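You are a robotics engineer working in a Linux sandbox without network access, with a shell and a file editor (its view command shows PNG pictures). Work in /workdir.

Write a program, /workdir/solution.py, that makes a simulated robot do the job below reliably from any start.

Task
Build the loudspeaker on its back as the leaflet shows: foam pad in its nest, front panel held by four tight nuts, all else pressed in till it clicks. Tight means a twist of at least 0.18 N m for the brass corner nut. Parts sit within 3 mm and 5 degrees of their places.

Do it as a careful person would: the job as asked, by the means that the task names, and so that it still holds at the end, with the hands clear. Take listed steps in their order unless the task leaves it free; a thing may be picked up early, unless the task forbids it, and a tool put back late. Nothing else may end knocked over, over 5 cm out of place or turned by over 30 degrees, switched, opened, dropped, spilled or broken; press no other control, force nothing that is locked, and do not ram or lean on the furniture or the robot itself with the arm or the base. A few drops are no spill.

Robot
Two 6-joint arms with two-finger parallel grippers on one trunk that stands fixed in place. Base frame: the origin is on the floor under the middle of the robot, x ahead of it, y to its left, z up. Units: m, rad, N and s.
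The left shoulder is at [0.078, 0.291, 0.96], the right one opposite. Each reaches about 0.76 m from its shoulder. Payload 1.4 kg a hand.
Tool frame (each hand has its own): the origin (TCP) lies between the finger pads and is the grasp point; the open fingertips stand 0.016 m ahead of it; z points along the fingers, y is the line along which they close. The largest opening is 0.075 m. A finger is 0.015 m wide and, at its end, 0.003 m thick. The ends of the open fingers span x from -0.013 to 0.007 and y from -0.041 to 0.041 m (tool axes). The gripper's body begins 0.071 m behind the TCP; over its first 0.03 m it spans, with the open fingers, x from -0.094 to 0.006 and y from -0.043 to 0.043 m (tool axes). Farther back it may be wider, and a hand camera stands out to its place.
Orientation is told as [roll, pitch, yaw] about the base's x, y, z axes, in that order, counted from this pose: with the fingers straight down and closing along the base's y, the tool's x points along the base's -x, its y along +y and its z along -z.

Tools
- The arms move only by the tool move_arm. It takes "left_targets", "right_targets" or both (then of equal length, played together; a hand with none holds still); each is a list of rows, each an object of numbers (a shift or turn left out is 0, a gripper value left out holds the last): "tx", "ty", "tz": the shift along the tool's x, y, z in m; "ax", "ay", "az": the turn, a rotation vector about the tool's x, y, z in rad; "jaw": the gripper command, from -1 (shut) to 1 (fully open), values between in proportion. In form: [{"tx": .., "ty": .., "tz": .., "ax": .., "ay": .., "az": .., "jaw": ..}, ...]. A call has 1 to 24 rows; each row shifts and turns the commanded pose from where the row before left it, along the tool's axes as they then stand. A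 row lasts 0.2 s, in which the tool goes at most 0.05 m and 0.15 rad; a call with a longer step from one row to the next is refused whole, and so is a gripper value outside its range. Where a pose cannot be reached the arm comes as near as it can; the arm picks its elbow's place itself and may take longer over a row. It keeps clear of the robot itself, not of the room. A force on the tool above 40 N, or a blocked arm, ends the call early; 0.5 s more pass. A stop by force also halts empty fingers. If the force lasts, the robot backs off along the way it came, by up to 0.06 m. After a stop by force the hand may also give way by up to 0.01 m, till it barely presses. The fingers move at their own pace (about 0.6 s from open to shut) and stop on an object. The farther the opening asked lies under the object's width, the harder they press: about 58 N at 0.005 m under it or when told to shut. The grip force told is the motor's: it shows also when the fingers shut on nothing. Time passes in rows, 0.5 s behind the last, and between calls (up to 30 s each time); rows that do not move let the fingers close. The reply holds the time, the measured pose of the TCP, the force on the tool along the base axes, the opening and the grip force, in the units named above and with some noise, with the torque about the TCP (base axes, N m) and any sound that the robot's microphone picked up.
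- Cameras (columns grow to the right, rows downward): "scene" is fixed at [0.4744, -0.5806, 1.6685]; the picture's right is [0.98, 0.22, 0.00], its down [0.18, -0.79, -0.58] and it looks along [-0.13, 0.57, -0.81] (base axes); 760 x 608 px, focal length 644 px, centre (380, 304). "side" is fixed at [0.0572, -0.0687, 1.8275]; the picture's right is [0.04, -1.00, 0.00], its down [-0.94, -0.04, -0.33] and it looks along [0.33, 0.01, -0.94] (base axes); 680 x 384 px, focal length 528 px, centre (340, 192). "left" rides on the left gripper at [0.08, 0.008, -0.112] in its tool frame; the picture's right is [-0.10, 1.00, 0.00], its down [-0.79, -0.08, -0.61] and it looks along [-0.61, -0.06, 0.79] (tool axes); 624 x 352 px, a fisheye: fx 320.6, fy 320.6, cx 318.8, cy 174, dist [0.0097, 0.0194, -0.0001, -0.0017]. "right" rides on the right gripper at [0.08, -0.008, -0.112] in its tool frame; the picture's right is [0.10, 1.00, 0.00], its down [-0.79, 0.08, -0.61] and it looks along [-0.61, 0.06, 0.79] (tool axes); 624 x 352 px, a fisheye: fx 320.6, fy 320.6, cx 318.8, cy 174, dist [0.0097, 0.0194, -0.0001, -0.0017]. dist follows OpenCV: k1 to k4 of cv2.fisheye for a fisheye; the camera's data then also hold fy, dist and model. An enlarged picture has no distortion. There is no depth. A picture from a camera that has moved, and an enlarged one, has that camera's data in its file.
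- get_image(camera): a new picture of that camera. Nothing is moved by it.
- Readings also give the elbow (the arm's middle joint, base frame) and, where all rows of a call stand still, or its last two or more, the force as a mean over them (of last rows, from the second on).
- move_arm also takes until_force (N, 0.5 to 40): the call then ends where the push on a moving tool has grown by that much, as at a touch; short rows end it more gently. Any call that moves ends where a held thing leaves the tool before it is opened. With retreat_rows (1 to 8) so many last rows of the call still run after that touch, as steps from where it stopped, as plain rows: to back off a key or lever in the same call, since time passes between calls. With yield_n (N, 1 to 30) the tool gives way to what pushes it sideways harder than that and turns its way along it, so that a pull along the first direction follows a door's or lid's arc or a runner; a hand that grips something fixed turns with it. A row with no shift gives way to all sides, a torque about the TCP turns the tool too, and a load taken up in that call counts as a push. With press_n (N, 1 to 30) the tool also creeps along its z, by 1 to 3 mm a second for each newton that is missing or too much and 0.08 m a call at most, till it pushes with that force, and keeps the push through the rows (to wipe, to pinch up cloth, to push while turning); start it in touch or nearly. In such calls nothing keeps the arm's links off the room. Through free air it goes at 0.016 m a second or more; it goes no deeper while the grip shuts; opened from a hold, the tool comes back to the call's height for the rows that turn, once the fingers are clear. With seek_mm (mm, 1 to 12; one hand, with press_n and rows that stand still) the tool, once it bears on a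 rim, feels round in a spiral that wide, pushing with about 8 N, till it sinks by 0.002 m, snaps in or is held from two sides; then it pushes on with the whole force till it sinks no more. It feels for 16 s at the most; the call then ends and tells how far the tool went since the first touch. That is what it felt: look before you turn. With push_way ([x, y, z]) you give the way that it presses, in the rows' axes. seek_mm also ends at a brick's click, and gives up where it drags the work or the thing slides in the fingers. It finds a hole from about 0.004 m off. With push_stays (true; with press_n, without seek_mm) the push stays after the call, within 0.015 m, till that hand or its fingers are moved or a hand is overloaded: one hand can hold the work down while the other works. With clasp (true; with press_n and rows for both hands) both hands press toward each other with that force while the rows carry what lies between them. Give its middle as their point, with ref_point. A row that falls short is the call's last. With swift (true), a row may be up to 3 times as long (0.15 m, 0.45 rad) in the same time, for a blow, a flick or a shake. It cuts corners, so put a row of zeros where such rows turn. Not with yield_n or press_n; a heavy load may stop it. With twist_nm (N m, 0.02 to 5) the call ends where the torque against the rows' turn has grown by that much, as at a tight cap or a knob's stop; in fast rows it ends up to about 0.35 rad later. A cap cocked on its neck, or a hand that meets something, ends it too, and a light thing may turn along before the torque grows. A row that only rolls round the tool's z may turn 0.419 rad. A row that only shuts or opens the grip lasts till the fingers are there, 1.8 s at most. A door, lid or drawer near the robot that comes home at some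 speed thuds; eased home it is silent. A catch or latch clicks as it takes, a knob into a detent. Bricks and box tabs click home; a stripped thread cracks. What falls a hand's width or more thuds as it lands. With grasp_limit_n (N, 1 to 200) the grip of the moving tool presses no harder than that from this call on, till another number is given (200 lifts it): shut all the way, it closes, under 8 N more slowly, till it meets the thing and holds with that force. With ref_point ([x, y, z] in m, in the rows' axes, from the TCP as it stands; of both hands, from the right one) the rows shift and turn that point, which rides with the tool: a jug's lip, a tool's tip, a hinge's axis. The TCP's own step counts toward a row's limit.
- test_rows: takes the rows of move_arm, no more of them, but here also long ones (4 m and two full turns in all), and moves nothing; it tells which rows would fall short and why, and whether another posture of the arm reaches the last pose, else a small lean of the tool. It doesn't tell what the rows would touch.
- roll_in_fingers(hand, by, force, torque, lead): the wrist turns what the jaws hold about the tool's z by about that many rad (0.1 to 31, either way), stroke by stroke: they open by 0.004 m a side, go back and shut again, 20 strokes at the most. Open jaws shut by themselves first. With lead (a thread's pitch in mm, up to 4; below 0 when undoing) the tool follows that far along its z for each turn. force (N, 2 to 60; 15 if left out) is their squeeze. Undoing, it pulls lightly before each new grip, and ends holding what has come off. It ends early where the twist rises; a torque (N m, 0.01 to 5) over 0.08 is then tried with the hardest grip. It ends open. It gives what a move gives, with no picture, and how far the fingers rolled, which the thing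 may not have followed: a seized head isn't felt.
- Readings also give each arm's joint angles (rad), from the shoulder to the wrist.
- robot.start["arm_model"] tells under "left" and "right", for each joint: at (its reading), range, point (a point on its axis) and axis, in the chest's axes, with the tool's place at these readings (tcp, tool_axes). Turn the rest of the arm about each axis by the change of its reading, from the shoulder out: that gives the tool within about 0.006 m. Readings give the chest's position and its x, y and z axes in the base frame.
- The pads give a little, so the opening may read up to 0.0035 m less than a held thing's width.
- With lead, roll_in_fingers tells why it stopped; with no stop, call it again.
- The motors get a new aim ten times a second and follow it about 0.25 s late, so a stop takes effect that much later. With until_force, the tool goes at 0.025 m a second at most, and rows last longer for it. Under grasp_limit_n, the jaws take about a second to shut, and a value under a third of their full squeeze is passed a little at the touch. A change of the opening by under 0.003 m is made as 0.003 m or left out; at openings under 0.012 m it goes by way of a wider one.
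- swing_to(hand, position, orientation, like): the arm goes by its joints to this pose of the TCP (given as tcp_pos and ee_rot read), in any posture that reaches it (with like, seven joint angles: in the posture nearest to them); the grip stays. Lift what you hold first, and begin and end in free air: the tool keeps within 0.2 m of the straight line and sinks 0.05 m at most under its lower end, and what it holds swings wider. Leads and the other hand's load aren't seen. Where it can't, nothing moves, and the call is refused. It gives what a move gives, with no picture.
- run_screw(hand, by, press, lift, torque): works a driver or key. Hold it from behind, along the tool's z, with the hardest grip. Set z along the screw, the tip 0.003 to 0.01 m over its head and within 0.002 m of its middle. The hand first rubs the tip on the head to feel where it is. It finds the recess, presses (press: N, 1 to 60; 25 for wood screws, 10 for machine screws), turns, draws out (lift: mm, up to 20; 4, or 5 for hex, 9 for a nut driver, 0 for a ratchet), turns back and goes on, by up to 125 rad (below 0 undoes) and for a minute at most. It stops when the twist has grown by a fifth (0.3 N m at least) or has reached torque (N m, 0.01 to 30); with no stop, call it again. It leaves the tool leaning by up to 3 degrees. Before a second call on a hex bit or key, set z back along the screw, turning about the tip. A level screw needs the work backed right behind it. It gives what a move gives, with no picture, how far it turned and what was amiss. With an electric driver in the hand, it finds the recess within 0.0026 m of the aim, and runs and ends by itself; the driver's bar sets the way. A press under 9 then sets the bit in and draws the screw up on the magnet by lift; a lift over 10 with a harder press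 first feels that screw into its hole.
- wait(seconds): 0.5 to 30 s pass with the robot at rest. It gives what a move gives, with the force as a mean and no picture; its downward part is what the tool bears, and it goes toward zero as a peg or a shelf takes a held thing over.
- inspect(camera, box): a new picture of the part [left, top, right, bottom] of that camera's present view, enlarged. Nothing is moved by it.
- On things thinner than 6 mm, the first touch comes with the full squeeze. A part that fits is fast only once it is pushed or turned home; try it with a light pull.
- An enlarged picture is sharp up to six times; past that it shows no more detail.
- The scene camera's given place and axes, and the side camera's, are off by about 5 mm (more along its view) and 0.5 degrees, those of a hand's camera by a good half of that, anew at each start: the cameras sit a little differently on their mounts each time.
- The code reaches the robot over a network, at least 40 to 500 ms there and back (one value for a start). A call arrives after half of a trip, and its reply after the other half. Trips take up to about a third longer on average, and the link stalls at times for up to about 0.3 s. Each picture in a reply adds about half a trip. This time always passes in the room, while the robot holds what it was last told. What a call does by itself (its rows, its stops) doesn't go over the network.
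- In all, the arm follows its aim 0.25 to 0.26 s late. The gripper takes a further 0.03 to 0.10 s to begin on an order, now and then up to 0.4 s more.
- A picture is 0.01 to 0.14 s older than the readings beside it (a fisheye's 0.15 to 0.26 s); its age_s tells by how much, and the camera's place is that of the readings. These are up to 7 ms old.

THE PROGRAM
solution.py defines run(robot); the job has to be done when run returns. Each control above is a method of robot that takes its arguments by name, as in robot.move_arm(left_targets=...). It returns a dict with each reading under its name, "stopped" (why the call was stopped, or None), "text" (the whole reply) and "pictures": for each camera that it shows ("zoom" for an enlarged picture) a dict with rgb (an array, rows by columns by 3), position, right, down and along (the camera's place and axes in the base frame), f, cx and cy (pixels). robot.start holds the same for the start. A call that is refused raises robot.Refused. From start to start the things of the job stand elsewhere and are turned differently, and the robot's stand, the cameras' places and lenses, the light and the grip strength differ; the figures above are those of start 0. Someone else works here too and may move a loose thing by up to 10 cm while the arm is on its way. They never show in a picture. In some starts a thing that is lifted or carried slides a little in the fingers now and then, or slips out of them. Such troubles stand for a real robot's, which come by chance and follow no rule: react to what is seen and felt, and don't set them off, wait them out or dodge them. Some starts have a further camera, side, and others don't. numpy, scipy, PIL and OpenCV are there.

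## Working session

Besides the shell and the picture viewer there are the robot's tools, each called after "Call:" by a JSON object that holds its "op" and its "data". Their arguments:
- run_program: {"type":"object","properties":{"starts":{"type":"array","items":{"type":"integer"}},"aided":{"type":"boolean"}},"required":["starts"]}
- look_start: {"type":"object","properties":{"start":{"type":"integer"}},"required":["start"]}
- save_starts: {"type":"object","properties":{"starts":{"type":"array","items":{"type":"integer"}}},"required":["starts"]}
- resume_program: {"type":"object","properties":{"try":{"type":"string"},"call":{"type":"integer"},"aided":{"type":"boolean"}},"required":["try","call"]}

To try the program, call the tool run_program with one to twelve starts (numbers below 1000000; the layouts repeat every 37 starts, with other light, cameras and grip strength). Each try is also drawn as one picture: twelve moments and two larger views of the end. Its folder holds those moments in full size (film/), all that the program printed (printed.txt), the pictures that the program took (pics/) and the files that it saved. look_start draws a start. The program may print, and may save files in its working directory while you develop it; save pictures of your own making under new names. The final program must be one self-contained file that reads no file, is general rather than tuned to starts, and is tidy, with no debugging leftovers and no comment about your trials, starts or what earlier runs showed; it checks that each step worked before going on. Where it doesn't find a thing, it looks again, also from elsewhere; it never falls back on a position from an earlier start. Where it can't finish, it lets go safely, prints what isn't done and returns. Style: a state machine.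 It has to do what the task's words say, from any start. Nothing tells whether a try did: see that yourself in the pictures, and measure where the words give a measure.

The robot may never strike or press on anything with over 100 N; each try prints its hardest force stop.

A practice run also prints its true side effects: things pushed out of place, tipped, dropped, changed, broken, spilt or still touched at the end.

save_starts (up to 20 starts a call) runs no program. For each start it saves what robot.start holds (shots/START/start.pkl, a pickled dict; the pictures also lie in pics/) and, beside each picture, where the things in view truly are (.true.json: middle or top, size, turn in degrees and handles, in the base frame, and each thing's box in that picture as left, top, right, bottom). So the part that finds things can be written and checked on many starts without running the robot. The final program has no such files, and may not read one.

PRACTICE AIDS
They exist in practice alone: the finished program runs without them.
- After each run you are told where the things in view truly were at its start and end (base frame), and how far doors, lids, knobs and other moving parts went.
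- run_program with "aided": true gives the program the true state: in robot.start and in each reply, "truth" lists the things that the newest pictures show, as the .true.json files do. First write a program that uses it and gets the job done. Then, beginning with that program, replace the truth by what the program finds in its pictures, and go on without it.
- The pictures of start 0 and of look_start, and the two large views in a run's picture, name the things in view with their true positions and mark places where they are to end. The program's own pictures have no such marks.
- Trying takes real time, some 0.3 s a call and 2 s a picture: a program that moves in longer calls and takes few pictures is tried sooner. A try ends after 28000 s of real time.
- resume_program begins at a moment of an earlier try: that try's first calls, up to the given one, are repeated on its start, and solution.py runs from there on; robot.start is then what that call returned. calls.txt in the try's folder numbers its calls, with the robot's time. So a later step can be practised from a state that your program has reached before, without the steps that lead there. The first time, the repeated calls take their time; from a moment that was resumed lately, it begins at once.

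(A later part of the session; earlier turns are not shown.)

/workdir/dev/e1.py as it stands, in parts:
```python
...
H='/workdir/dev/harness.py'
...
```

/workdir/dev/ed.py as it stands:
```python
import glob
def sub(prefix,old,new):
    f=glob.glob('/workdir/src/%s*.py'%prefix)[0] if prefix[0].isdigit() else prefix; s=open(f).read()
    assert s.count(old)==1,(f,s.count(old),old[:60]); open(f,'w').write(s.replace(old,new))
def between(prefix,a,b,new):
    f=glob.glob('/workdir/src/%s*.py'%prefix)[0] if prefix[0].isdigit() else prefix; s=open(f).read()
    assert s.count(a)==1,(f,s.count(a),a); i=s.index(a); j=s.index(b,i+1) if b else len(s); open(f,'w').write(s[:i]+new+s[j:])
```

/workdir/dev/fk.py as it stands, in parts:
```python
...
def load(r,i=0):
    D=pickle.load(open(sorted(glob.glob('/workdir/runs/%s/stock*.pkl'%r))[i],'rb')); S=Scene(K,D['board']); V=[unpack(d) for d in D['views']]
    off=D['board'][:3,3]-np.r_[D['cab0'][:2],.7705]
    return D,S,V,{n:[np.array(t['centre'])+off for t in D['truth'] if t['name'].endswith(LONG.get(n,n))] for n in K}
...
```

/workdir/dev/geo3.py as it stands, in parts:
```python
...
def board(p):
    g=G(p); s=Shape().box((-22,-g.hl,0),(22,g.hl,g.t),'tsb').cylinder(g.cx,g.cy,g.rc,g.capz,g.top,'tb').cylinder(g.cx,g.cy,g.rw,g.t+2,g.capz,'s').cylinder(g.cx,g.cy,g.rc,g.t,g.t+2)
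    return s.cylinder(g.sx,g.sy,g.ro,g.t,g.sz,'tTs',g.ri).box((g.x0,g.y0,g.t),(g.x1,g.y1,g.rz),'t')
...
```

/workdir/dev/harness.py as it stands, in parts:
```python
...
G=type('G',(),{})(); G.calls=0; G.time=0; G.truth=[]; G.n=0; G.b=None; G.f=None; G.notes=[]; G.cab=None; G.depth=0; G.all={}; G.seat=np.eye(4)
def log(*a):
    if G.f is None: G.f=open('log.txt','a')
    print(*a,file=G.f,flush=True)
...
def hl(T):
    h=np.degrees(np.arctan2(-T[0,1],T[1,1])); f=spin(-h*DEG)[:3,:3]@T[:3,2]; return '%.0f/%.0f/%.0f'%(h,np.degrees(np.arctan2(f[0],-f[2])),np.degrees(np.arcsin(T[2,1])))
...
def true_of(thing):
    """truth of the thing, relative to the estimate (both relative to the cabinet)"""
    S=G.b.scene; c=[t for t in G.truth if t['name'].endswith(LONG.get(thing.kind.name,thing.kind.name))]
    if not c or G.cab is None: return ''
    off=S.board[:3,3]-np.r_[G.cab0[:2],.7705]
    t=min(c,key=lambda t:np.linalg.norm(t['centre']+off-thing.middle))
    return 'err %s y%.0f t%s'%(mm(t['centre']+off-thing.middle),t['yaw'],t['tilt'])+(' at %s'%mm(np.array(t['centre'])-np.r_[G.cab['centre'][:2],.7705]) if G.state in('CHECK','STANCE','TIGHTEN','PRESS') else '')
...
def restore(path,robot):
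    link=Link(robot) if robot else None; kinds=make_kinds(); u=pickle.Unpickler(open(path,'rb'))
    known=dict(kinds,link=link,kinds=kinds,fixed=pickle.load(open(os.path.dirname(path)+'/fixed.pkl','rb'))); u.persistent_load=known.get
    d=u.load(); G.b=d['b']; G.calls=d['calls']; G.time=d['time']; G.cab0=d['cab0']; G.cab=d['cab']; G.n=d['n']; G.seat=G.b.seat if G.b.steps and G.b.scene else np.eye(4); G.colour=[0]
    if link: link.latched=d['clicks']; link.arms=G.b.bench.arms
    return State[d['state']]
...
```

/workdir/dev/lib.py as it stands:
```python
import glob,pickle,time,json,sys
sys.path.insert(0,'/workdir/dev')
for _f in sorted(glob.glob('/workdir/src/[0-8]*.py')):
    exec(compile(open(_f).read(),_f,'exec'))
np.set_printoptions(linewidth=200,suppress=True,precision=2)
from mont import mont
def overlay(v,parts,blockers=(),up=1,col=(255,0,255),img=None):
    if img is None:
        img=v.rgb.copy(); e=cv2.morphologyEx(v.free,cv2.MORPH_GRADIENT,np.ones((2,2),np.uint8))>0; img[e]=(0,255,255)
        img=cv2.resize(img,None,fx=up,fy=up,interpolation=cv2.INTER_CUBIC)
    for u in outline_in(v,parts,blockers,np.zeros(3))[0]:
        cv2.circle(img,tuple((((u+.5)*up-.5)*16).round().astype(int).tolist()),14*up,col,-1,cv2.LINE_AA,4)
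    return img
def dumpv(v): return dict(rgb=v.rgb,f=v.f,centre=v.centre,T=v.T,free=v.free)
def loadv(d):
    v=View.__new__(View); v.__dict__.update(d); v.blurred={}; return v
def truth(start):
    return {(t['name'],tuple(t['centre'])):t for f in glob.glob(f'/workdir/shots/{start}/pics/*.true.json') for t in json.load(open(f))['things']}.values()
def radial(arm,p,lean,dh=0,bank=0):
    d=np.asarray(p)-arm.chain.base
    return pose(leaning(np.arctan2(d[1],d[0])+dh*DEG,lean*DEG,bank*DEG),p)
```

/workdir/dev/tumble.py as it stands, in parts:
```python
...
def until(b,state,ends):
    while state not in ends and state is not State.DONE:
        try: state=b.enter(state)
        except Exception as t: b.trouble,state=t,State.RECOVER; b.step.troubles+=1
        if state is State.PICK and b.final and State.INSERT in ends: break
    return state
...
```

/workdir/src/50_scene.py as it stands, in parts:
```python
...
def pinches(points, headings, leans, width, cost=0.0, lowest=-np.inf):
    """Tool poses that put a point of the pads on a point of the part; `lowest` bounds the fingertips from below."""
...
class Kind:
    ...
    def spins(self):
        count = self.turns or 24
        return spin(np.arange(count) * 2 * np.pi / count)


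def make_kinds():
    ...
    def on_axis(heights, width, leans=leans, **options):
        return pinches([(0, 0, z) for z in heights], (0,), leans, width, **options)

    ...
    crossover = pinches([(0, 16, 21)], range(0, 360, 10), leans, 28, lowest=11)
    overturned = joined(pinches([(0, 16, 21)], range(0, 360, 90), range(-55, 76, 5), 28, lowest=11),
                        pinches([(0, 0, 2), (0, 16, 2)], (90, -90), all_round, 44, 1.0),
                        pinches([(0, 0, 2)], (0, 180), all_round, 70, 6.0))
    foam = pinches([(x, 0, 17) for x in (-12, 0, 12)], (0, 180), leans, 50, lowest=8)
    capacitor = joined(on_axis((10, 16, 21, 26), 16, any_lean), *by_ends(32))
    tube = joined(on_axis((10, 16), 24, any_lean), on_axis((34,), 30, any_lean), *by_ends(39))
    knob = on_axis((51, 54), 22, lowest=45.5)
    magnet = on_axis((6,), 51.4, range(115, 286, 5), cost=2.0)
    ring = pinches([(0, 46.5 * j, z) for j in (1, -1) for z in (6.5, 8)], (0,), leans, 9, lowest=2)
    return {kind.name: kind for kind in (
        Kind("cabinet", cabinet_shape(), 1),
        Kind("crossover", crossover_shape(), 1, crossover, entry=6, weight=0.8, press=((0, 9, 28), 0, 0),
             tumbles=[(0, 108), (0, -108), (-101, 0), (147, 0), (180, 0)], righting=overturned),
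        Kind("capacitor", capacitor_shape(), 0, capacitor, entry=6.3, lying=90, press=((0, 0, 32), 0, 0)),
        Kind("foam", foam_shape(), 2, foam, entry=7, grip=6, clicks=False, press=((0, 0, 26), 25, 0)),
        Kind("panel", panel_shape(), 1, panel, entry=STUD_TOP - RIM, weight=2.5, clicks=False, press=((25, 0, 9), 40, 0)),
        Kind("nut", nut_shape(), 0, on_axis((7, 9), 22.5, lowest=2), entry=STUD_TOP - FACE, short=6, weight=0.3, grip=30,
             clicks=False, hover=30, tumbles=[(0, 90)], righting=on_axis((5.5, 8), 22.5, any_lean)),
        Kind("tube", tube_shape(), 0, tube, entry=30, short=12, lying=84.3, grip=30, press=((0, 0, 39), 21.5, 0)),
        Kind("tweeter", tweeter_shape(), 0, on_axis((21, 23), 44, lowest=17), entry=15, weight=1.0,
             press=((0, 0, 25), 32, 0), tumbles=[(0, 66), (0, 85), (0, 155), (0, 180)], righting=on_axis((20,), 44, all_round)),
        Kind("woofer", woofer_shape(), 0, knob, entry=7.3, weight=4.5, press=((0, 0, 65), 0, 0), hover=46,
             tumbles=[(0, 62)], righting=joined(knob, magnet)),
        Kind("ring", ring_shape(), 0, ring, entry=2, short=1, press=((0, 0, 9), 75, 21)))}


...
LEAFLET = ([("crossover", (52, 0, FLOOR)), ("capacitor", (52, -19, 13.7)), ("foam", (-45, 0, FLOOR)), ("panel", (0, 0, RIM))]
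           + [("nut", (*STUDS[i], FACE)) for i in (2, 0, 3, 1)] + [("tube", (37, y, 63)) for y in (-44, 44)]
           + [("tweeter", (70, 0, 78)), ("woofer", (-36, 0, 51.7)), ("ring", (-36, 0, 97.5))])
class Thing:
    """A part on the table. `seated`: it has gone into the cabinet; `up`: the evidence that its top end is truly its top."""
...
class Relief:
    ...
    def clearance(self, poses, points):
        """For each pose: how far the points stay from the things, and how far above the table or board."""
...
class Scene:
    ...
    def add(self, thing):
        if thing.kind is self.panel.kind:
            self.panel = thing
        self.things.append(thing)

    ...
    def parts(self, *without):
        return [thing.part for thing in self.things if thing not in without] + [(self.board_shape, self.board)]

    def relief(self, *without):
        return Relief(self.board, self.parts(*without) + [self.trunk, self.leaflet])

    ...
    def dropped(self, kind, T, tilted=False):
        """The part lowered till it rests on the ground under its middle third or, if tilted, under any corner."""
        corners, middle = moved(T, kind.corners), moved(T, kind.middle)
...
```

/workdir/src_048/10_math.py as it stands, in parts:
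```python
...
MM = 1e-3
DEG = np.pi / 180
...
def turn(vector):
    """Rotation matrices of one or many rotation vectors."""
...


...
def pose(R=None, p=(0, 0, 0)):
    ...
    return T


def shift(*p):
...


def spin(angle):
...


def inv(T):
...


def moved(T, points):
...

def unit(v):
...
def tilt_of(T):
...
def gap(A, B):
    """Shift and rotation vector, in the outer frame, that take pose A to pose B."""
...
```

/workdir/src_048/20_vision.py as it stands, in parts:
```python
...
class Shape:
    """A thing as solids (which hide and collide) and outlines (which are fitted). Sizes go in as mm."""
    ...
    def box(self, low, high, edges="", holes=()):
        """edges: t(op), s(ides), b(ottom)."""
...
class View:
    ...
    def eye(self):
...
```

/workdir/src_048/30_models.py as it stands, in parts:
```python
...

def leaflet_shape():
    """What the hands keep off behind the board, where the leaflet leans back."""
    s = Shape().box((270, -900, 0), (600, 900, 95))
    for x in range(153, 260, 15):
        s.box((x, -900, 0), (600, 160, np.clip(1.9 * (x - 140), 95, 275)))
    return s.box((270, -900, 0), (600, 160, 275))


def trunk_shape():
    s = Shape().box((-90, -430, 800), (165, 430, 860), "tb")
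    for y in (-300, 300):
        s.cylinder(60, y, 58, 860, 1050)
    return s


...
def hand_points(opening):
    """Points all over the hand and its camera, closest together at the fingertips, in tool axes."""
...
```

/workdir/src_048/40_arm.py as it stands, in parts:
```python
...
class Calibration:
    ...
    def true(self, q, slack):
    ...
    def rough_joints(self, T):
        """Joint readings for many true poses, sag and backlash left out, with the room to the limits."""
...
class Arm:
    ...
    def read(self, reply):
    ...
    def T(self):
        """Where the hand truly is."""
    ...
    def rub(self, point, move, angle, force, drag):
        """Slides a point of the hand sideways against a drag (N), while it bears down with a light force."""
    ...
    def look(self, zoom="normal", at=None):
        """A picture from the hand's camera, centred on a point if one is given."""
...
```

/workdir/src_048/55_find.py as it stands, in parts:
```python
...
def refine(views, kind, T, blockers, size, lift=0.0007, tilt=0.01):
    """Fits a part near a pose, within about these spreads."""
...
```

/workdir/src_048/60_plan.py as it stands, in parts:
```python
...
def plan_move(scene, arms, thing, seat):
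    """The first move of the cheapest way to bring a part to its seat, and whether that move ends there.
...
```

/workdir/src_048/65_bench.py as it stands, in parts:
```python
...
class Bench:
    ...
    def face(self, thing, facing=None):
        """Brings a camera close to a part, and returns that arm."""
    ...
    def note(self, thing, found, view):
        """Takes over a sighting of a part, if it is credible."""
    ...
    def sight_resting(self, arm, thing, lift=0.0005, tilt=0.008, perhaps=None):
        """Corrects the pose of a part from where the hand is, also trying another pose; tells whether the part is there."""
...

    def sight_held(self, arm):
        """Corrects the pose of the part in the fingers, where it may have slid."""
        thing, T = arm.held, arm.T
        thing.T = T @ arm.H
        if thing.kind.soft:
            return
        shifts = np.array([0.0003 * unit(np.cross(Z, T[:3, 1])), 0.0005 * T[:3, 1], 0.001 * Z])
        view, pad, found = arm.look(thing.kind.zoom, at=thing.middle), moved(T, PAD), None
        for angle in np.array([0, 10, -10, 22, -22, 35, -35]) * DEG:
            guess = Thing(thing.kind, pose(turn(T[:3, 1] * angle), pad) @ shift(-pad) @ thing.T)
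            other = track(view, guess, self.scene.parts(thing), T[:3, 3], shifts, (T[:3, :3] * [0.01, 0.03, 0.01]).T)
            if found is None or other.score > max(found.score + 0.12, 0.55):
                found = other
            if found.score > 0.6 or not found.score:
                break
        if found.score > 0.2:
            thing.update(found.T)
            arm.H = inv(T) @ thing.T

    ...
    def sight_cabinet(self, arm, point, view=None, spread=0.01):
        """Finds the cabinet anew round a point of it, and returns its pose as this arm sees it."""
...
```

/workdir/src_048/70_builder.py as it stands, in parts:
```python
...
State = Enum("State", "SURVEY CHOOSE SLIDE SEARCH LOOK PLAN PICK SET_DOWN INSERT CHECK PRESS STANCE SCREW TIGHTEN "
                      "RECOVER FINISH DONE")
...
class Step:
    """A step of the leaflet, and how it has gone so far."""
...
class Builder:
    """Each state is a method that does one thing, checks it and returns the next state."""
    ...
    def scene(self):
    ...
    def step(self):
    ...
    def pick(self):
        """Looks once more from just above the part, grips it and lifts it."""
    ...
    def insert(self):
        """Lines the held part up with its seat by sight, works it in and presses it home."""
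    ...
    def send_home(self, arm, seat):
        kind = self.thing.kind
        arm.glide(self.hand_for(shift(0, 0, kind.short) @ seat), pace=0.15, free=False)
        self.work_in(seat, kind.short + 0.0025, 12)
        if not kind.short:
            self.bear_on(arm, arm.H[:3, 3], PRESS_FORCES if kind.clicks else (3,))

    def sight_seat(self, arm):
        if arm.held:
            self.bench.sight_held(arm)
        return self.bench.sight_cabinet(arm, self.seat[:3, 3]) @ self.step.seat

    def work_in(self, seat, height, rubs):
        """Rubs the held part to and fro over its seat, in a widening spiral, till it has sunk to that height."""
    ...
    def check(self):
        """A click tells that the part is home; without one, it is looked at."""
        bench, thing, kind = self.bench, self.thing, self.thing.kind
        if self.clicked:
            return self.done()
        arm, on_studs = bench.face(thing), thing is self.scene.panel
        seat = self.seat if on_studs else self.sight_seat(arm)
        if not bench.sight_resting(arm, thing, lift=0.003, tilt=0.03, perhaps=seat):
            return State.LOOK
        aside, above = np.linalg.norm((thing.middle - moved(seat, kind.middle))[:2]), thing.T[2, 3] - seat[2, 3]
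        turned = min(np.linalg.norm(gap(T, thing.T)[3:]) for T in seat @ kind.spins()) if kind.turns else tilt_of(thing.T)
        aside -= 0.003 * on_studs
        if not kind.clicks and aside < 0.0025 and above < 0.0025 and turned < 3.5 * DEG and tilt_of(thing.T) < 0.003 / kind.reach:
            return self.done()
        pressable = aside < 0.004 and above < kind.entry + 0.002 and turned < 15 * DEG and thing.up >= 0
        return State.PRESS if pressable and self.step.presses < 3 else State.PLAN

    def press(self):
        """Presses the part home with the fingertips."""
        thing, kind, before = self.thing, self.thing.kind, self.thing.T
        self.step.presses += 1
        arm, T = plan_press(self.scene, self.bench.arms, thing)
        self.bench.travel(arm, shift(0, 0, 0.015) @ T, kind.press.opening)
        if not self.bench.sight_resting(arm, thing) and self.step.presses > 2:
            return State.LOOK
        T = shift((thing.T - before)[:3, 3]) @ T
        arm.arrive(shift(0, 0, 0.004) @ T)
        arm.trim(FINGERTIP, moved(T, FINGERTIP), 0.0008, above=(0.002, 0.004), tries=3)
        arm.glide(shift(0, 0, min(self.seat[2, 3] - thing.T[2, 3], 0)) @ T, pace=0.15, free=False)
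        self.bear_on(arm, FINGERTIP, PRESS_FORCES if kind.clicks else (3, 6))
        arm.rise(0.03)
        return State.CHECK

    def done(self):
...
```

View /workdir/view/m.png

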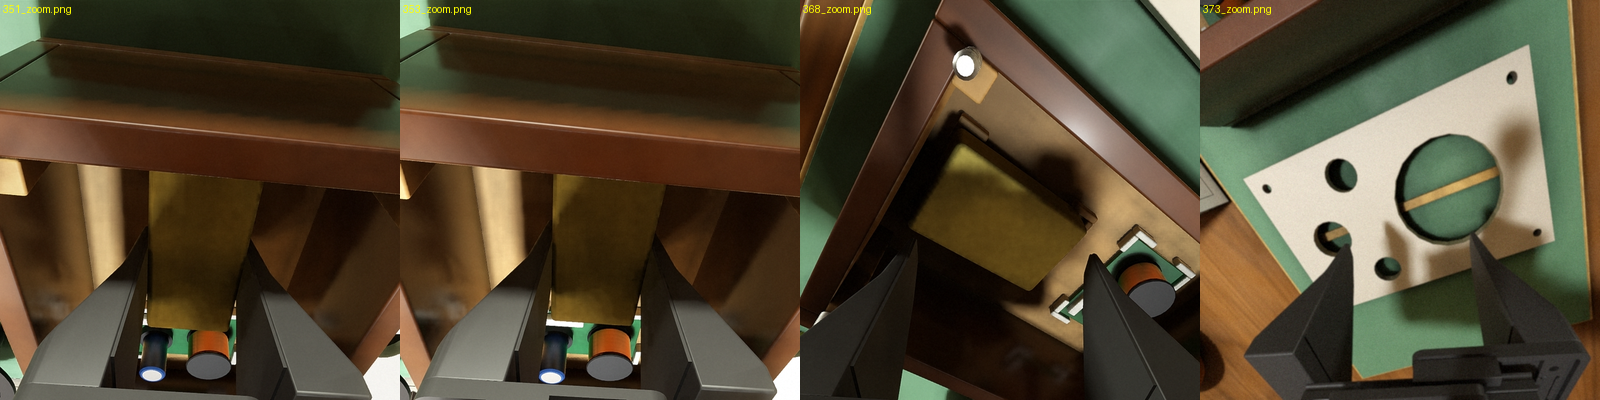

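```bash
cd /workdir/dev && export OMP_NUM_THREADS=1 OPENBLAS_NUM_THREADS=1 && cat > t22.py <<'E'
from harness import *
import sys
for d in sorted(glob.glob('/workdir/runs/04[78]_start*')):
    ck=sorted(glob.glob(d+'/ck*.pkl'))[2]; restore(ck,None); print(d[-12:],np.round(G.b.scene.board[:2,3],3),end=' ')
E
python3 t22.py; echo; grep -h -i "leaflet" -A14 ../shots/3/pics/*scene*.true.json | head -30 | tr -d '\n ' | cut -c1-500; python3 - <<'E'
import json,glob,numpy as np,collections
R=collections.defaultdict(list)
for d in glob.glob('/workdir/shots/*'):
    things={}
    for f in glob.glob(d+'/pics/*.true.json'):
        J=json.load(open(f)); J=J if isinstance(J,list) else J.get('things',J)
        for t in J: things[t['name']+str(np.round(t.get('centre',t.get('top')),2))]=t
    b=[t for t in things.values() if 'work board' in t['name']][0]
    for t in things.values():
        R[t['name']].append(np.r_[(np.array(t.get('centre',t.get('top')))-b['centre'])*1000,np.array(t.get('size',[0,0,0]))*1000])
print()
for k,v in R.items():
    v=np.array(v)
    if not any(w in k for w in('nut','tube','foam','panel','cross','capac','woofer','ring','tweeter','cabinet')): print(k,len(v),v[:,:3].min(0).round(),v[:,:3].max(0).round(),v[:,3:].mean(0).round())
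E
```

```text
047_start100 [ 0.47 -0.06] 047_start111 [0.48 0.05] 047_start112 [ 0.48 -0.02] 047_start115 [0.33 0.05] 047_start116 [0.43 0.05] 047_start117 [ 0.47 -0.01] 047_start118 [ 0.43 -0.12] 047_start119 [0.42 0.1 ] 047_start120 [0.48 0.04] 047_start123 [0.53 0.04] 047_start124 [ 0.43 -0.01] /047_start93 [ 0.38 -0.12] 048_start113 [0.48 0.04] 048_start114 [ 0.38 -0.01] 048_start121 [ 0.48 -0.05] 048_start122 [0.52 0.04] 048_start125 [0.38 0.04] 048_start126 [ 0.38 -0.01] 048_start128 [0.47 0.  ] 048_start129 [ 0.43 -0.01] 048_start132 [ 0.38 -0.05] 048_start133 [0.38 0.03] 048_start135 [ 0.37 -0.01] 048_start136 [0.52 0.04] 
{"time_s":0.0,"things":[{"name":"yellowfoampad","centre":[0.451,0.319,0.784],"size":[0.05,0.08,0.026],"yaw":-90.0,"tilt":0,"foot_top_z":[0.771,0.797],"box":[154,197,194,254]},{"name":"creamfrontpanel","centre":[0.376,0.172,0.789],"size":[0.14,0.22,0.009],"yaw":-90.0,"tilt":0,"foot_top_z":[0.785,0.794],"box":[221,188,329,334]},{"name":"greencrossoverboard","centre":[0.351,0.365,0.785],"size":[0.07,0.044,0.028],"yaw":-125.0,"tilt":0,"foot_top_z":[0.771,0.799],"box":[124,271,178,317]},{"name":"blue

speaker work board 20 [0. 0. 0.] [0. 0. 0.] [760. 300.  26.]
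loudspeaker leaflet 8 [252. -94. 120.] [264. -79. 120.] [420. 193. 265.]
coffee pot 1 [ 194. -407.   32.] [ 194. -407.   32.] [179.  85.  90.]
lighter trigger 1 [140. 661.  15.] [140. 661.  15.] [0. 0. 0.]
```

```bash
cd /workdir/dev && export OMP_NUM_THREADS=1 OPENBLAS_NUM_THREADS=1 && cat > t23.py <<'E'
from harness import *
import sys
ck=sorted(glob.glob('/workdir/runs/%s/ck*.pkl'%sys.argv[1]))[-1]
restore(ck,None); b=G.b; S=b.scene
name=sys.argv[2]; order=[n for n,_ in LEAFLET]; i=order.index(name)
S.things=[t for t in S.things if t.kind.name not in order[i:]]
seat=S.cabinet.T@Step(*LEAFLET[i]).seat
t=Thing(S.kinds[name],np.eye(4)); S.add(t)
for spec in sys.argv[3:]:
    x,y,tilt,yaw=map(float,spec.split(','))
    t.T=S.dropped(t.kind,shift(moved(S.board,[x*MM,y*MM,0]))@spin(yaw*DEG)@pose(turn(Y*tilt*DEG))@shift(-t.kind.middle)); out=[]
    for t.failures in (0,4):
        c=time.process_time()
        try: mv,f=plan_move(S,b.bench.arms,t,seat); out.append('%.1f %s>%s %s %.0fs'%(mv.cost,hl(mv.pick.T),hl(mv.place.T),f,time.process_time()-c)); break
        except NoWay: out.append('NOWAY')
    print(spec,' | '.join(out),flush=True)
E
python3 t23.py 047_start124 tweeter 142,-455,0,0 136,-455,0,0 130,-455,0,0 142,-200,0,0 136,-200,0,0 130,-200,0,0 142,-100,0,0
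```

```text
142,-455,0,0 NOWAY | 13.1 -0/55/0>45/55/0 False 0s
136,-455,0,0 20.3 -0/40/0>41/40/0 True 0s
130,-455,0,0 13.8 -0/35/0>41/35/0 True 0s
142,-200,0,0 NOWAY | NOWAY
136,-200,0,0 20.3 -0/40/0>41/40/0 True 0s
130,-200,0,0 13.8 -0/35/0>41/35/0 True 0s
142,-100,0,0 NOWAY | NOWAY
```

```bash
cd /workdir/dev && export OMP_NUM_THREADS=1 OPENBLAS_NUM_THREADS=1 && cat > t24.py <<'E'
exec(open('t23.py').read())
a=b.bench.arms[1]; rel=S.relief(); P=hand_points(0.066)
for lean in (20,30,35,40,45,50,55):
    g=pinches([(0,0,23)],(0,),(lean,),44,lowest=17)
    for Gm in g.G[-2:]:
        T=t.T@Gm; c=[rel.clearance(T[None],p[None])[0][0] for p in P]; k=int(np.argmin(c))
        print(lean,np.round(Gm[:3,3]/MM,1),'clear %.1f'%(c[k]/MM),np.round(P[k]/MM),np.round(moved(inv(S.board)@T,P[k])/MM),'room %.2f'%a.calibration.rough_joints(T)[1])
E
python3 t24.py 047_start124 tweeter 142,-200,0,0
```

```text
142,-200,0,0 NOWAY | NOWAY
20 [-2.2  0.  35. ] clear -72.4 [-8. 33. 16.] [ 152. -167.   22.] room 0.18
30 [-4.3  0.  34.4] clear -70.6 [-8. 33. 16.] [ 152. -167.   24.] room 0.26
35 [-5.2  0.  34. ] clear -69.7 [-8. 33. 16.] [ 152. -167.   25.] room 0.29
40 [-6.2  0.  33.5] clear -17.5 [-41.  33. -23.] [ 152. -167.   77.] room 0.32
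55 [-8.7  0.  31.5] clear -2.2 [ 110.  -12. -126.] [ -33. -213.   14.] room 0.39
```

```bash
cd /workdir/dev && export OMP_NUM_THREADS=1 OPENBLAS_NUM_THREADS=1 && python3 - <<'E'
from ed import *
between('30','def leaflet_shape','def trunk_shape','''def leaflet_shape():
    """What the hands keep off behind the board, where the leaflet leans back with other things beside it."""
    s = Shape().box((270, -900, 0), (600, 900, 95)).box((153, -900, 0), (600, -305, 95))
    for x in range(153, 260, 15):
        s.box((x, -325, 0), (600, 160, 1.9 * (x - 135)))
    return s.box((270, -900, 0), (600, 160, 275))


''')
sub('50','on_axis((21, 23), 44, lowest=17)','on_axis((21, 23), 44)')
E
python3 t23.py 047_start124 tweeter 146,-455,0,0 142,-455,0,0 142,-200,0,0 136,-200,0,0 0,-200,0,0; python3 t23.py 047_start124 woofer 135,-110,62,0 135,-200,62,45  135,-200,62,90 135,-200,62,180 140,-200,0,0; grep -n "def fit(" -A42 ../src/20_vision.py; grep -n "class View" -A32 ../src/20_vision.py;  grep -n "sight_resting\|'note'\|'check'" -A7 harness.py | head -40
```

```text
146,-455,0,0 NOWAY | 6.4 -0/45/0>45/45/0 False 1s
142,-455,0,0 5.6 -0/45/0>45/45/0 False 1s
142,-200,0,0 5.6 -0/45/0>45/45/0 False 1s
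136,-200,0,0 4.1 -0/40/0>30/40/0 False 1s
0,-200,0,0 6.2 -105/-20/0>-79/-20/0 True 0s
135,-110,62,0 NOWAY | NOWAY
135,-200,62,45 9.9 38/55/-13>45/53/0 False 4s
135,-200,62,90 NOWAY | NOWAY
135,-200,62,180 2.6 -0/32/0>-75/-30/0 False 3s
140,-200,0,0 7.9 -0/40/0>41/40/0 True 0s
269:def fit(views, parts, pivot, twists, blockers=(), search=True):
270-    """Moves the parts together about the pivot, till their outlines lie on the edges in the pictures."""
271-    move, spent, spans = np.eye(4), np.zeros(twists.shape[1]), None
272-    for turn_no in range(6):
273-        now, centre = [(shape, move @ T) for shape, T in parts], moved(move, pivot)
274-        seen = [outline_in(view, now, blockers, centre) for view in views]
275-        if sum(len(o[0]) for o in seen) < 10:
276-            return Fit(np.eye(4), 0.0, 0.0, 0, np.zeros((6, 6)))
277-        if spans is None:
278-            spans = [2.5 * np.percentile(np.linalg.norm(o[3] @ twists, axis=1), 75) if search and len(o[0]) else 6
279-                     for o in seen]
280-        steps = [int(np.clip(np.ceil(span / 24), 1, 6)) for span in spans]
281-        reach = int(np.clip(max(span / k for span, k in zip(spans, steps)) * 1.3 + 3, 7, 40))
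282-        found = [edges_across(view, *o[:3], k, reach) + (o[3] / k,) for view, o, k in zip(views, seen, steps) if len(o[0])]
283-        strength, place, slopes = (np.vstack(column) for column in zip(*found))
284-        J = slopes @ twists
285-        starts = promising(J, strength, reach) if search and turn_no == 0 else [0 * spent]
286-        widths = (3, 2.5, 2, 1.5, 1.2, 1, 1) if turn_no < 2 else (1.5, 1.2, 1, 1, 0.8, 0.8)
287-        x, hits, weight = max((settle(J, strength, place, x, spent, widths) for x in starts),
288-                              key=lambda s: 2 * EDGE_TRUST * s[1].sum() - 0.5 * ((s[0] + spent) ** 2).sum())
289-        spent, twist = spent + x, twists @ x
290-        move = pose(turn(twist[3:]), centre + twist[:3]) @ shift(-centre) @ move
291-        if turn_no and max(steps) == 1 and np.abs(J @ x).max() < 0.5:
292-            break
293-        spans = [min(span / 2.5, 8 * k) for span, k in zip(spans, steps)]
294-    each = zip(seen, np.split(hits, np.cumsum([len(o[0]) for o in seen])))
295-    balanced = sum(weakest(o[2], some) * len(some) for o, some in each if len(some)) / len(hits)
296-    return Fit(move, float(hits.mean()), balanced, len(hits), slopes.T @ (slopes * weight[:, None]))
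297-
298-
299-def fit_hard(views, parts, pivot, twists, blockers=(), enough=0.68, tries=45):
300-    """As fit, but begins anew from other places till the outlines lie well."""
301-    best = fit(views, parts, pivot, twists, blockers)
302-    for attempt in range(tries):
303-        if best.score > enough:
304-            break
305-        twist = twists @ RNG.normal(size=twists.shape[1])
306-        start = pose(turn(twist[3:]), pivot + twist[:3]) @ shift(-pivot) if attempt % 3 else best.move
307-        found = fit(views, [(shape, start @ T) for shape, T in parts], pivot, twists, blockers)
308-        if found.score > best.score and found.count > best.count / 2:
309-            best = found._replace(move=found.move @ start)
310-    return best
110:class View:
111-    """A pinhole picture with its camera's pose; `free` marks the pixels that the hands do not cover."""
112-
113-    def __init__(self, picture):
114-        self.rgb = np.asarray(picture["rgb"])
115-        self.f, self.centre = picture["f"], np.array([picture["cx"], picture["cy"]]) - 0.5
116-        u, _, vt = np.linalg.svd(np.array([picture["right"], picture["down"], picture["along"]]).T)
117-        self.T = pose(u @ vt, picture["position"])
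118-        self.free = np.ones(self.rgb.shape[:2], np.uint8)
119-        self.blurred = {}
120-
121-    @property
122-    def eye(self):
123-        return self.T[:3, 3]
124-
125-    def project(self, points):
126-        c = (np.asarray(points) - self.eye) @ self.T[:3, :3]
127-        return c[..., :2] / np.maximum(c[..., 2:], 1e-4) * self.f + self.centre
128-
129-    def shows(self, points, rim=4):
130-        pixels = self.project(points)
131-        inside = (pixels > rim).all(-1) & (pixels < np.array(self.free.shape[::-1]) - rim - 1).all(-1)
132-        inside &= (points - self.eye) @ self.T[:3, 2] > 0.02
133-        inside[inside] = self.free[tuple(pixels[inside].round().astype(int).T[::-1])] > 0
134-        return inside
135-
136-    def cover(self, hulls):
137-        for hull in hulls:
138-            if ((hull - self.eye) @ self.T[:3, 2] > 0.005).all():
139-                corners = np.clip(self.project(hull), -9000, 9000).round().astype(np.int32)
140-                cv2.fillConvexPoly(self.free, cv2.convexHull(corners), 0)
141-
142-    def cut(self, middle, radius, pitch=0.0):
91:@wrapm(Bench,'note')
92-def _(old,self,thing,found,view):
93-    T=thing.T@shift(thing.kind.middle); ok=old(self,thing,found,view); d=gap(T,thing.T@shift(thing.kind.middle))
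94-    log('   see',thing.kind.name,self.arm.side[0],hl(self.arm.T),'%.2f'%found.score,'moved',mm(d[:3]),'%.1fdeg'%np.degrees(np.linalg.norm(d[3:])),'tilt %.0f'%np.degrees(tilt_of(thing.T)),true_of(thing),save(view,[(thing.kind.shape,thing.T if found.T is None else found.T)],thing.kind.name,self.scene.parts(thing))); return ok
95-@wrapm(Bench,'sight_held')
96-def _(old,self,arm):
97-    H=arm.H@shift(arm.held.kind.middle); old(self,arm)
98-    if not arm.held.kind.soft: log('   held %.2f'%G.track.score,mm(gap(H,arm.H@shift(arm.held.kind.middle))),'w %.1f'%(arm.opening*1000),true_of(arm.held),save(G.view,[arm.held.part],'held'))
```

```bash
cd /workdir/dev && export OMP_NUM_THREADS=1 OPENBLAS_NUM_THREADS=1 && python3 - <<'E'
from ed import *
sub('50','on_axis((6,), 51.4, range(115, 286, 5), cost=2.0)','on_axis((5,), 51.4, range(110, 286, 5), cost=2.0)')
sub('50','grip=6, clicks=False, press=((0, 0, 26), 25, 0)),','grip=6, clicks=False),')
sub('65','''    def sight_held(self, arm):''','''    def sight_in_depth(self, thing, seat):
        """Finds a part near its seat in the cabinet from two sides, which tells its height and tilt too."""
        scene, views = self.scene, []
        for side in (Y, -Y):
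            view = self.face(thing, unit(Z + 0.6 * side)).look("normal", at=thing.middle)
            view.T, view.blurred = inv(self.sight_cabinet(self.arm, thing.middle, view)) @ view.T, {}
            views.append(view)
        for view in views:
            view.T = scene.cabinet.T @ view.T
        guesses = [scene.cabinet.T @ seat @ pose(turn(Y * tilt), Z * abs(tilt) * thing.kind.reach) for tilt in (0, 0.1, -0.1)]
        found = [refine(views, thing.kind, T, scene.parts(thing), 0.003, 0.002, 0.04) for T in guesses + [thing.T]]
        return self.note(thing, max(found, key=lambda sighting: sighting.score), views[0])

    def sight_held(self, arm):''')
between('70','''        arm, on_studs = bench.face(thing)''','''    def press(self):''','''        if kind.soft:
            there, seat = bench.sight_in_depth(thing, self.step.seat), self.seat
        else:
            arm = bench.face(thing)
            seat = self.seat if thing is self.scene.panel else self.sight_seat(arm)
            there = bench.sight_resting(arm, thing, lift=0.003, tilt=0.03, perhaps=seat)
        if not there:
            return State.LOOK
        aside, above = np.linalg.norm((thing.middle - moved(seat, kind.middle))[:2]), thing.T[2, 3] - seat[2, 3]
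        turned = min(np.linalg.norm(gap(T, thing.T)[3:]) for T in seat @ kind.spins()) if kind.turns else tilt_of(thing.T)
        if not kind.clicks and aside < 0.0055 and above < 0.0025 and turned < 4 * DEG and tilt_of(thing.T) < 0.003 / kind.reach:
            return self.done()
        near = aside < (0.004 if kind.clicks else 0.007) and above < kind.entry + 0.002 and turned < 15 * DEG
        return State.PRESS if kind.press and near and thing.up >= 0 and self.step.presses < 3 else State.PLAN

''')
sub('70','''        self.work_in(seat, kind.short + 0.0025, 12)
''','''        if kind.soft:
            self.shuffle(arm, seat)
        self.work_in(seat, kind.short + 0.0025, 12)
''')
sub('70','''    def sight_seat(self, arm):''','''    def shuffle(self, arm, seat):
        """Slides a part that can tip in the fingers to and fro along its nest, so that neither end stays on the rim."""
        tip = arm.H[:3, 3]
        for x in (3, 6, 0, -3, -6, 0):
            arm.rub(tip, (moved(seat, X * x * MM) - moved(arm.T, tip)) * [1, 1, 0], 0.0, 2, 1)

    def sight_seat(self, arm):''')
E
cat > foamx.py <<'E'
"""dev: foam insertions with a bias, with and without the shuffle."""
import harness
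from harness import *
from tumble import until
def main(robot,trials):
    G.stop=lambda b,s:G.time>3000; G.limit=14; G.t0=time.time()
    b=G.b=Builder(robot); G.cab=[t for t in robot.start['truth'] if 'cabinet' in t['name']][0]; G.cab0=G.cab['centre']; G.colour=[0]
    until(b,State.SURVEY,[State.CHOOSE]); shuffle=Builder.shuffle; b.rescues=9; out=[]; state=State.CHOOSE
    verdict=[]
    Builder.done=lambda s:(verdict.append(1),State.PLAN)[1]
    b.steps=[Step(*LEAFLET[2])]
    for bias,sh in trials:
        b.step.troubles=b.step.states=0
        Builder.shuffle=shuffle if sh else lambda *a:None
        state=until(b,state,[State.INSERT])
        if state is State.PICK: state=until(b,state,[State.INSERT]) 
        while state is State.PICK: state=until(b,state,[State.INSERT])
        if state is State.DONE: break
        a=b.move.arm; a.H=a.H@shift(bias*MM,0,0); log('BIAS',bias,sh)
        state=until(b,state,[State.CHECK]); verdict.clear(); state=until(b,state,[State.PLAN,State.LOOK])
        t=b.thing; T=inv(b.seat)@t.T
        out.append('%d/%d:%s z%.1f t%.1f x%.1f=%s'%(bias,sh,'ok' if verdict else 'NO',T[2,3]/MM,np.degrees(tilt_of(T)),moved(T,t.kind.middle)[0]/MM-45,''.join(true_of(t).split(' t')[-1].replace('.0','').replace(' at ','').replace(' ',','))))
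    print(*out,sep='\n'); print(*G.notes[:12])
E
cat > ../solution.py <<'E'
import sys,os; sys.path.insert(0,'/workdir/dev')
import harness,foamx,tumble
def run(robot):
    foamx.main(robot,[(5,0),(-5,0),(4,1),(-4,1),(6,1),(-6,1),(0,1)])
E
python3 -c "import foamx"; python3 t23.py 047_start124 woofer 135,-110,62,0 135,-200,62,0 135,-200,62,-30
```

```text
135,-110,62,0 NOWAY | NOWAY
135,-200,62,0 7.5 -0/48/0>45/48/0 False 4s
135,-200,62,-30 7.8 -30/48/0>45/48/0 False 4s
```

Call:
{"op": "run_program", "data": {"starts": [130,120,136,89], "aided": true}}

```text
start 130: the program ran to its end; ended at 204 s after 108 calls; force stops 0; side effects: none; picture: runs/050_start130/film.png
truly, at the start (base frame, m): yellow foam pad middle [0.451, 0.219, 0.784], turned -90.0 degrees; cream front panel middle [0.376, 0.072, 0.789], turned -90.0 degrees; green crossover board middle [0.303, 0.266, 0.785], turned -161.0 degrees; blue capacitor middle [0.406, 0.268, 0.779], turned -112.0 degrees; brass corner nut middle [0.271, -0.236, 0.776], turned -90.0 degrees; brass corner nut middle [0.271, -0.294, 0.776], turned -90.0 degrees; brass corner nut middle [0.269, -0.327, 0.776], turned 171.0 degrees; brass corner nut middle [0.271, -0.41, 0.776], turned -90.0 degrees; woofer middle [0.456, -0.266, 0.803], turned -90.0 degrees; silver trim ring middle [0.456, -0.406, 0.775], turned -90.0 degrees; tweeter middle [0.342, -0.468, 0.786], turned 2.0 degrees; grey port tube middle [0.429, -0.507, 0.778], turned -46.0 degrees; grey port tube middle [0.363, -0.406, 0.784], turned -71.0 degrees; speaker cabinet middle [0.376, -0.106, 0.823], turned -90.0 degrees; speaker work board middle [0.376, -0.106, 0.773], turned -90.0 degrees; loudspeaker leaflet middle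 [0.628, -0.2, 0.893], turned -90.0 degrees
truly, at the end (base frame, m): yellow foam pad middle [0.394, 0.175, 0.784], turned -90.0 degrees; cream front panel middle [0.376, 0.072, 0.789], turned -90.0 degrees; green crossover board middle [0.303, 0.266, 0.785], turned -161.0 degrees; blue capacitor middle [0.406, 0.268, 0.779], turned -112.0 degrees; brass corner nut middle [0.271, -0.236, 0.776], turned -90.0 degrees; brass corner nut middle [0.271, -0.294, 0.776], turned -90.0 degrees; brass corner nut middle [0.269, -0.327, 0.776], turned 171.0 degrees; brass corner nut middle [0.271, -0.41, 0.776], turned -90.0 degrees; woofer middle [0.456, -0.266, 0.803], turned -90.0 degrees; silver trim ring middle [0.456, -0.406, 0.775], turned -90.0 degrees; tweeter middle [0.342, -0.468, 0.786], turned 2.0 degrees; grey port tube middle [0.429, -0.507, 0.778], turned -46.0 degrees; grey port tube middle [0.363, -0.406, 0.784], turned -71.0 degrees; lighter trigger middle [0.515, 0.556, 0.788], slid to -0.0 (shut 0.0, open 0.003); candle lighter middle [0.513, 0.541, 0.772], turned -100.0 degrees; coffee pot middle [0.57, -0.513, 0.805], turned 90.0 degrees
truly, parts that move: lighter trigger slides from 0 (shut) to 3 (open) mm: -0 at the start, -0 to -0 on the way, -0 at the end

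foam:search foam:noway foam:noway foam:noway foam:noway foam:noway foam:noway foam:noway foam:noway foam:noway foam:noway foam:noway

start 120: the program ran to its end; ended at 494 s after 307 calls; force stops 0; side effects: none; picture: runs/050_start120/film.png
truly, at the start (base frame, m): yellow foam pad middle [0.551, 0.369, 0.784], turned -90.0 degrees; cream front panel middle [0.476, 0.222, 0.789], turned -90.0 degrees; green crossover board middle [0.328, 0.405, 0.785], turned -125.0 degrees; blue capacitor middle [0.425, 0.412, 0.779], turned -42.0 degrees; brass corner nut middle [0.371, -0.086, 0.776], turned -90.0 degrees; brass corner nut middle [0.371, -0.144, 0.776], turned -90.0 degrees; brass corner nut middle [0.371, -0.202, 0.776], turned -90.0 degrees; brass corner nut middle [0.371, -0.26, 0.776], turned -90.0 degrees; woofer middle [0.556, -0.116, 0.803], turned -90.0 degrees; silver trim ring middle [0.556, -0.256, 0.775], turned -90.0 degrees; tweeter middle [0.366, -0.305, 0.786], turned 125.0 degrees; grey port tube middle [0.404, -0.144, 0.785], turned -117.0 degrees; grey port tube middle [0.58, -0.323, 0.785], turned -3.0 degrees; speaker cabinet middle [0.476, 0.044, 0.823], turned -90.0 degrees; speaker work board middle [0.476, 0.044, 0.773], turned -90.0 degrees
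truly, at the end (base frame, m): yellow foam pad middle [0.355, 0.039, 0.794], turned -89.0 degrees; cream front panel middle [0.475, 0.222, 0.789], turned -90.0 degrees; green crossover board middle [0.327, 0.405, 0.785], turned -125.0 degrees; blue capacitor middle [0.426, 0.414, 0.779], turned 55.0 degrees; brass corner nut middle [0.371, -0.086, 0.776], turned -90.0 degrees; brass corner nut middle [0.371, -0.144, 0.776], turned -90.0 degrees; brass corner nut middle [0.371, -0.202, 0.776], turned -90.0 degrees; brass corner nut middle [0.371, -0.26, 0.776], turned -90.0 degrees; woofer middle [0.556, -0.116, 0.803], turned -90.0 degrees; silver trim ring middle [0.556, -0.256, 0.775], turned -90.0 degrees; tweeter middle [0.366, -0.305, 0.786], turned 125.0 degrees; grey port tube middle [0.399, -0.141, 0.784], turned 164.0 degrees; grey port tube middle [0.579, -0.329, 0.784], turned -82.0 degrees
truly, parts that move: lighter trigger slides from 0 (shut) to 3 (open) mm: -0 at the start, -0 to -0 on the way, -0 at the end
5/0:NO z2.9 t6.4 x-46.9=6[-47,-1,27.5]
-5/0:NO z3.3 t4.4 x-39.3=6[-41,1,27.5]
4/1:NO z-0.4 t4.0 x-45.7=0[-47,0,23.5]
foam:noway foam:search foam:noway foam:noway foam:noway foam:noway foam:noway foam:noway foam:noway foam:noway foam:noway foam:noway

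start 136: the program ran to its end; ended at 770 s after 486 calls; force stops 0; side effects: none; picture: runs/050_start136/film.png
truly, at the start (base frame, m): yellow foam pad middle [0.601, 0.369, 0.784], turned -90.0 degrees; cream front panel middle [0.526, 0.222, 0.789], turned -90.0 degrees; green crossover board middle [0.383, 0.418, 0.785], turned -171.0 degrees; blue capacitor middle [0.512, 0.337, 0.779], turned 75.0 degrees; brass corner nut middle [0.421, -0.086, 0.776], turned -90.0 degrees; brass corner nut middle [0.421, -0.144, 0.776], turned -90.0 degrees; brass corner nut middle [0.421, -0.202, 0.776], turned -90.0 degrees; brass corner nut middle [0.421, -0.26, 0.776], turned -90.0 degrees; woofer middle [0.606, -0.116, 0.803], turned -90.0 degrees; silver trim ring middle [0.606, -0.256, 0.775], turned -90.0 degrees; tweeter middle [0.498, -0.096, 0.786], turned -90.0 degrees; grey port tube middle [0.507, -0.152, 0.785], turned -42.0 degrees; grey port tube middle [0.501, -0.3, 0.785], turned -134.0 degrees; speaker cabinet middle [0.526, 0.044, 0.823], turned -90.0 degrees; speaker work board middle [0.526, 0.044, 0.773], turned -90.0 degrees
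truly, at the end (base frame, m): yellow foam pad middle [0.404, 0.042, 0.794], turned 91.0 degrees; cream front panel middle [0.526, 0.222, 0.789], turned -90.0 degrees; green crossover board middle [0.382, 0.418, 0.785], turned -171.0 degrees; blue capacitor middle [0.514, 0.337, 0.779], turned 0.0 degrees; brass corner nut middle [0.421, -0.086, 0.776], turned -90.0 degrees; brass corner nut middle [0.421, -0.144, 0.776], turned -90.0 degrees; brass corner nut middle [0.421, -0.202, 0.776], turned -90.0 degrees; brass corner nut middle [0.421, -0.26, 0.776], turned -90.0 degrees; woofer middle [0.606, -0.116, 0.803], turned -90.0 degrees; silver trim ring middle [0.606, -0.256, 0.775], turned -90.0 degrees; tweeter middle [0.498, -0.096, 0.786], turned -90.0 degrees; grey port tube middle [0.511, -0.148, 0.784], turned 37.0 degrees; grey port tube middle [0.505, -0.303, 0.784], turned -55.0 degrees; speaker cabinet middle [0.45, 0.043, 0.823], turned -89.0 degrees; speaker work board middle [0.526, 0.044, 0.773], turned -90.0 degrees; loudspeaker leaflet middle [0.784, -0.048, 0.893], turned -90.0 degrees
truly, parts that move: lighter trigger slides from 0 (shut) to 3 (open) mm: -0 at the start, -0 to -0 on the way, -0 at the end
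5/0:NO z3.4 t6.1 x-48.9=6[-50,0,27.5]
-5/0:NO z3.4 t5.9 x-40.9=6[-41,-1,27.5]
4/1:NO z2.8 t4.7 x-53.8=7[-57,0,27.5]
-4/1:ok z-4.2 t1.1 x-42.2=0[-44,0,23.5]
6/1:NO z3.6 t5.6 x-49.7=6[-52,-1,27.5]
-6/1:ok z-4.0 t0.5 x-44.8=0[-45,-2,23.5]
0/1:ok z-2.7 t2.6 x-46.3=0[-46,-1,23.5]
foam:INSERT:Trouble foam:INSERT:Trouble foam:INSERT:Trouble

start 89: the program ran to its end; ended at 657 s after 339 calls; force stops 0; side effects: spk crossover on the floor; picture: runs/050_start89/film.png
truly, at the start (base frame, m): yellow foam pad middle [0.451, 0.319, 0.784], turned -90.0 degrees; cream front panel middle [0.376, 0.172, 0.789], turned -90.0 degrees; green crossover board middle [0.221, 0.354, 0.784], turned 21.0 degrees; blue capacitor middle [0.336, 0.287, 0.779], turned -154.0 degrees; brass corner nut middle [0.271, -0.136, 0.776], turned -90.0 degrees; brass corner nut middle [0.271, -0.194, 0.776], turned -90.0 degrees; brass corner nut middle [0.271, -0.252, 0.776], turned -90.0 degrees; brass corner nut middle [0.268, -0.307, 0.776], turned 175.0 degrees; woofer middle [0.456, -0.166, 0.803], turned -90.0 degrees; silver trim ring middle [0.456, -0.306, 0.775], turned -90.0 degrees; tweeter middle [0.348, -0.146, 0.786], turned -90.0 degrees; grey port tube middle [0.328, -0.305, 0.784], turned -143.0 degrees; grey port tube middle [0.303, -0.393, 0.78], turned -69.0 degrees; speaker cabinet middle [0.376, -0.006, 0.823], turned -90.0 degrees; speaker work board middle [0.376, -0.006, 0.773], turned -90.0 degrees; loudspeaker leaflet middle [0.64, -0.097, 0.893], turned -89.0 degrees
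truly, at the end (base frame, m): yellow foam pad middle [0.33, -0.005, 0.794], turned -90.0 degrees; cream front panel middle [0.376, 0.172, 0.789], turned -90.0 degrees; green crossover board middle [-0.356, 0.507, 0.014], turned -42.0 degrees; blue capacitor middle [0.336, 0.287, 0.779], turned -154.0 degrees; brass corner nut middle [0.271, -0.136, 0.776], turned -90.0 degrees; brass corner nut middle [0.271, -0.194, 0.776], turned -90.0 degrees; brass corner nut middle [0.271, -0.252, 0.776], turned -90.0 degrees; brass corner nut middle [0.268, -0.307, 0.776], turned 175.0 degrees; woofer middle [0.456, -0.166, 0.803], turned -90.0 degrees; silver trim ring middle [0.456, -0.306, 0.775], turned -90.0 degrees; tweeter middle [0.348, -0.146, 0.786], turned -90.0 degrees; grey port tube middle [0.328, -0.305, 0.784], turned -143.0 degrees; grey port tube middle [0.303, -0.394, 0.78], turned -69.0 degrees; speaker cabinet middle [0.376, -0.006, 0.823], turned -90.0 degrees; speaker work board middle [0.376, -0.006, 0.773], turned -90.0 degrees; loudspeaker leaflet middle [0.64, -0.097, 0.893], turned -89.0 degrees
truly, parts that move: lighter trigger slides from 0 (shut) to 3 (open) mm: -0 at the start, -0 to -0 on the way, -0 at the end
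5/0:NO z3.4 t6.2 x-38.6=6[-39,2,27.5]
-5/0:NO z3.8 t5.8 x-50.2=6[-52,-1,27.5]
4/1:ok z-1.4 t1.4 x-46.3=0[-46,0,23.5]
-4/1:NO z3.9 t5.9 x-51.5=6[-53,0,27.5]
6/1:ok z-0.8 t1.2 x-43.9=0[-44,-1,23.5]
-6/1:NO z4.0 t5.8 x-54.4=6[-57,0,27.5]
0/1:ok z-0.7 t0.9 x-46.5=0[-46,1,23.5]
```

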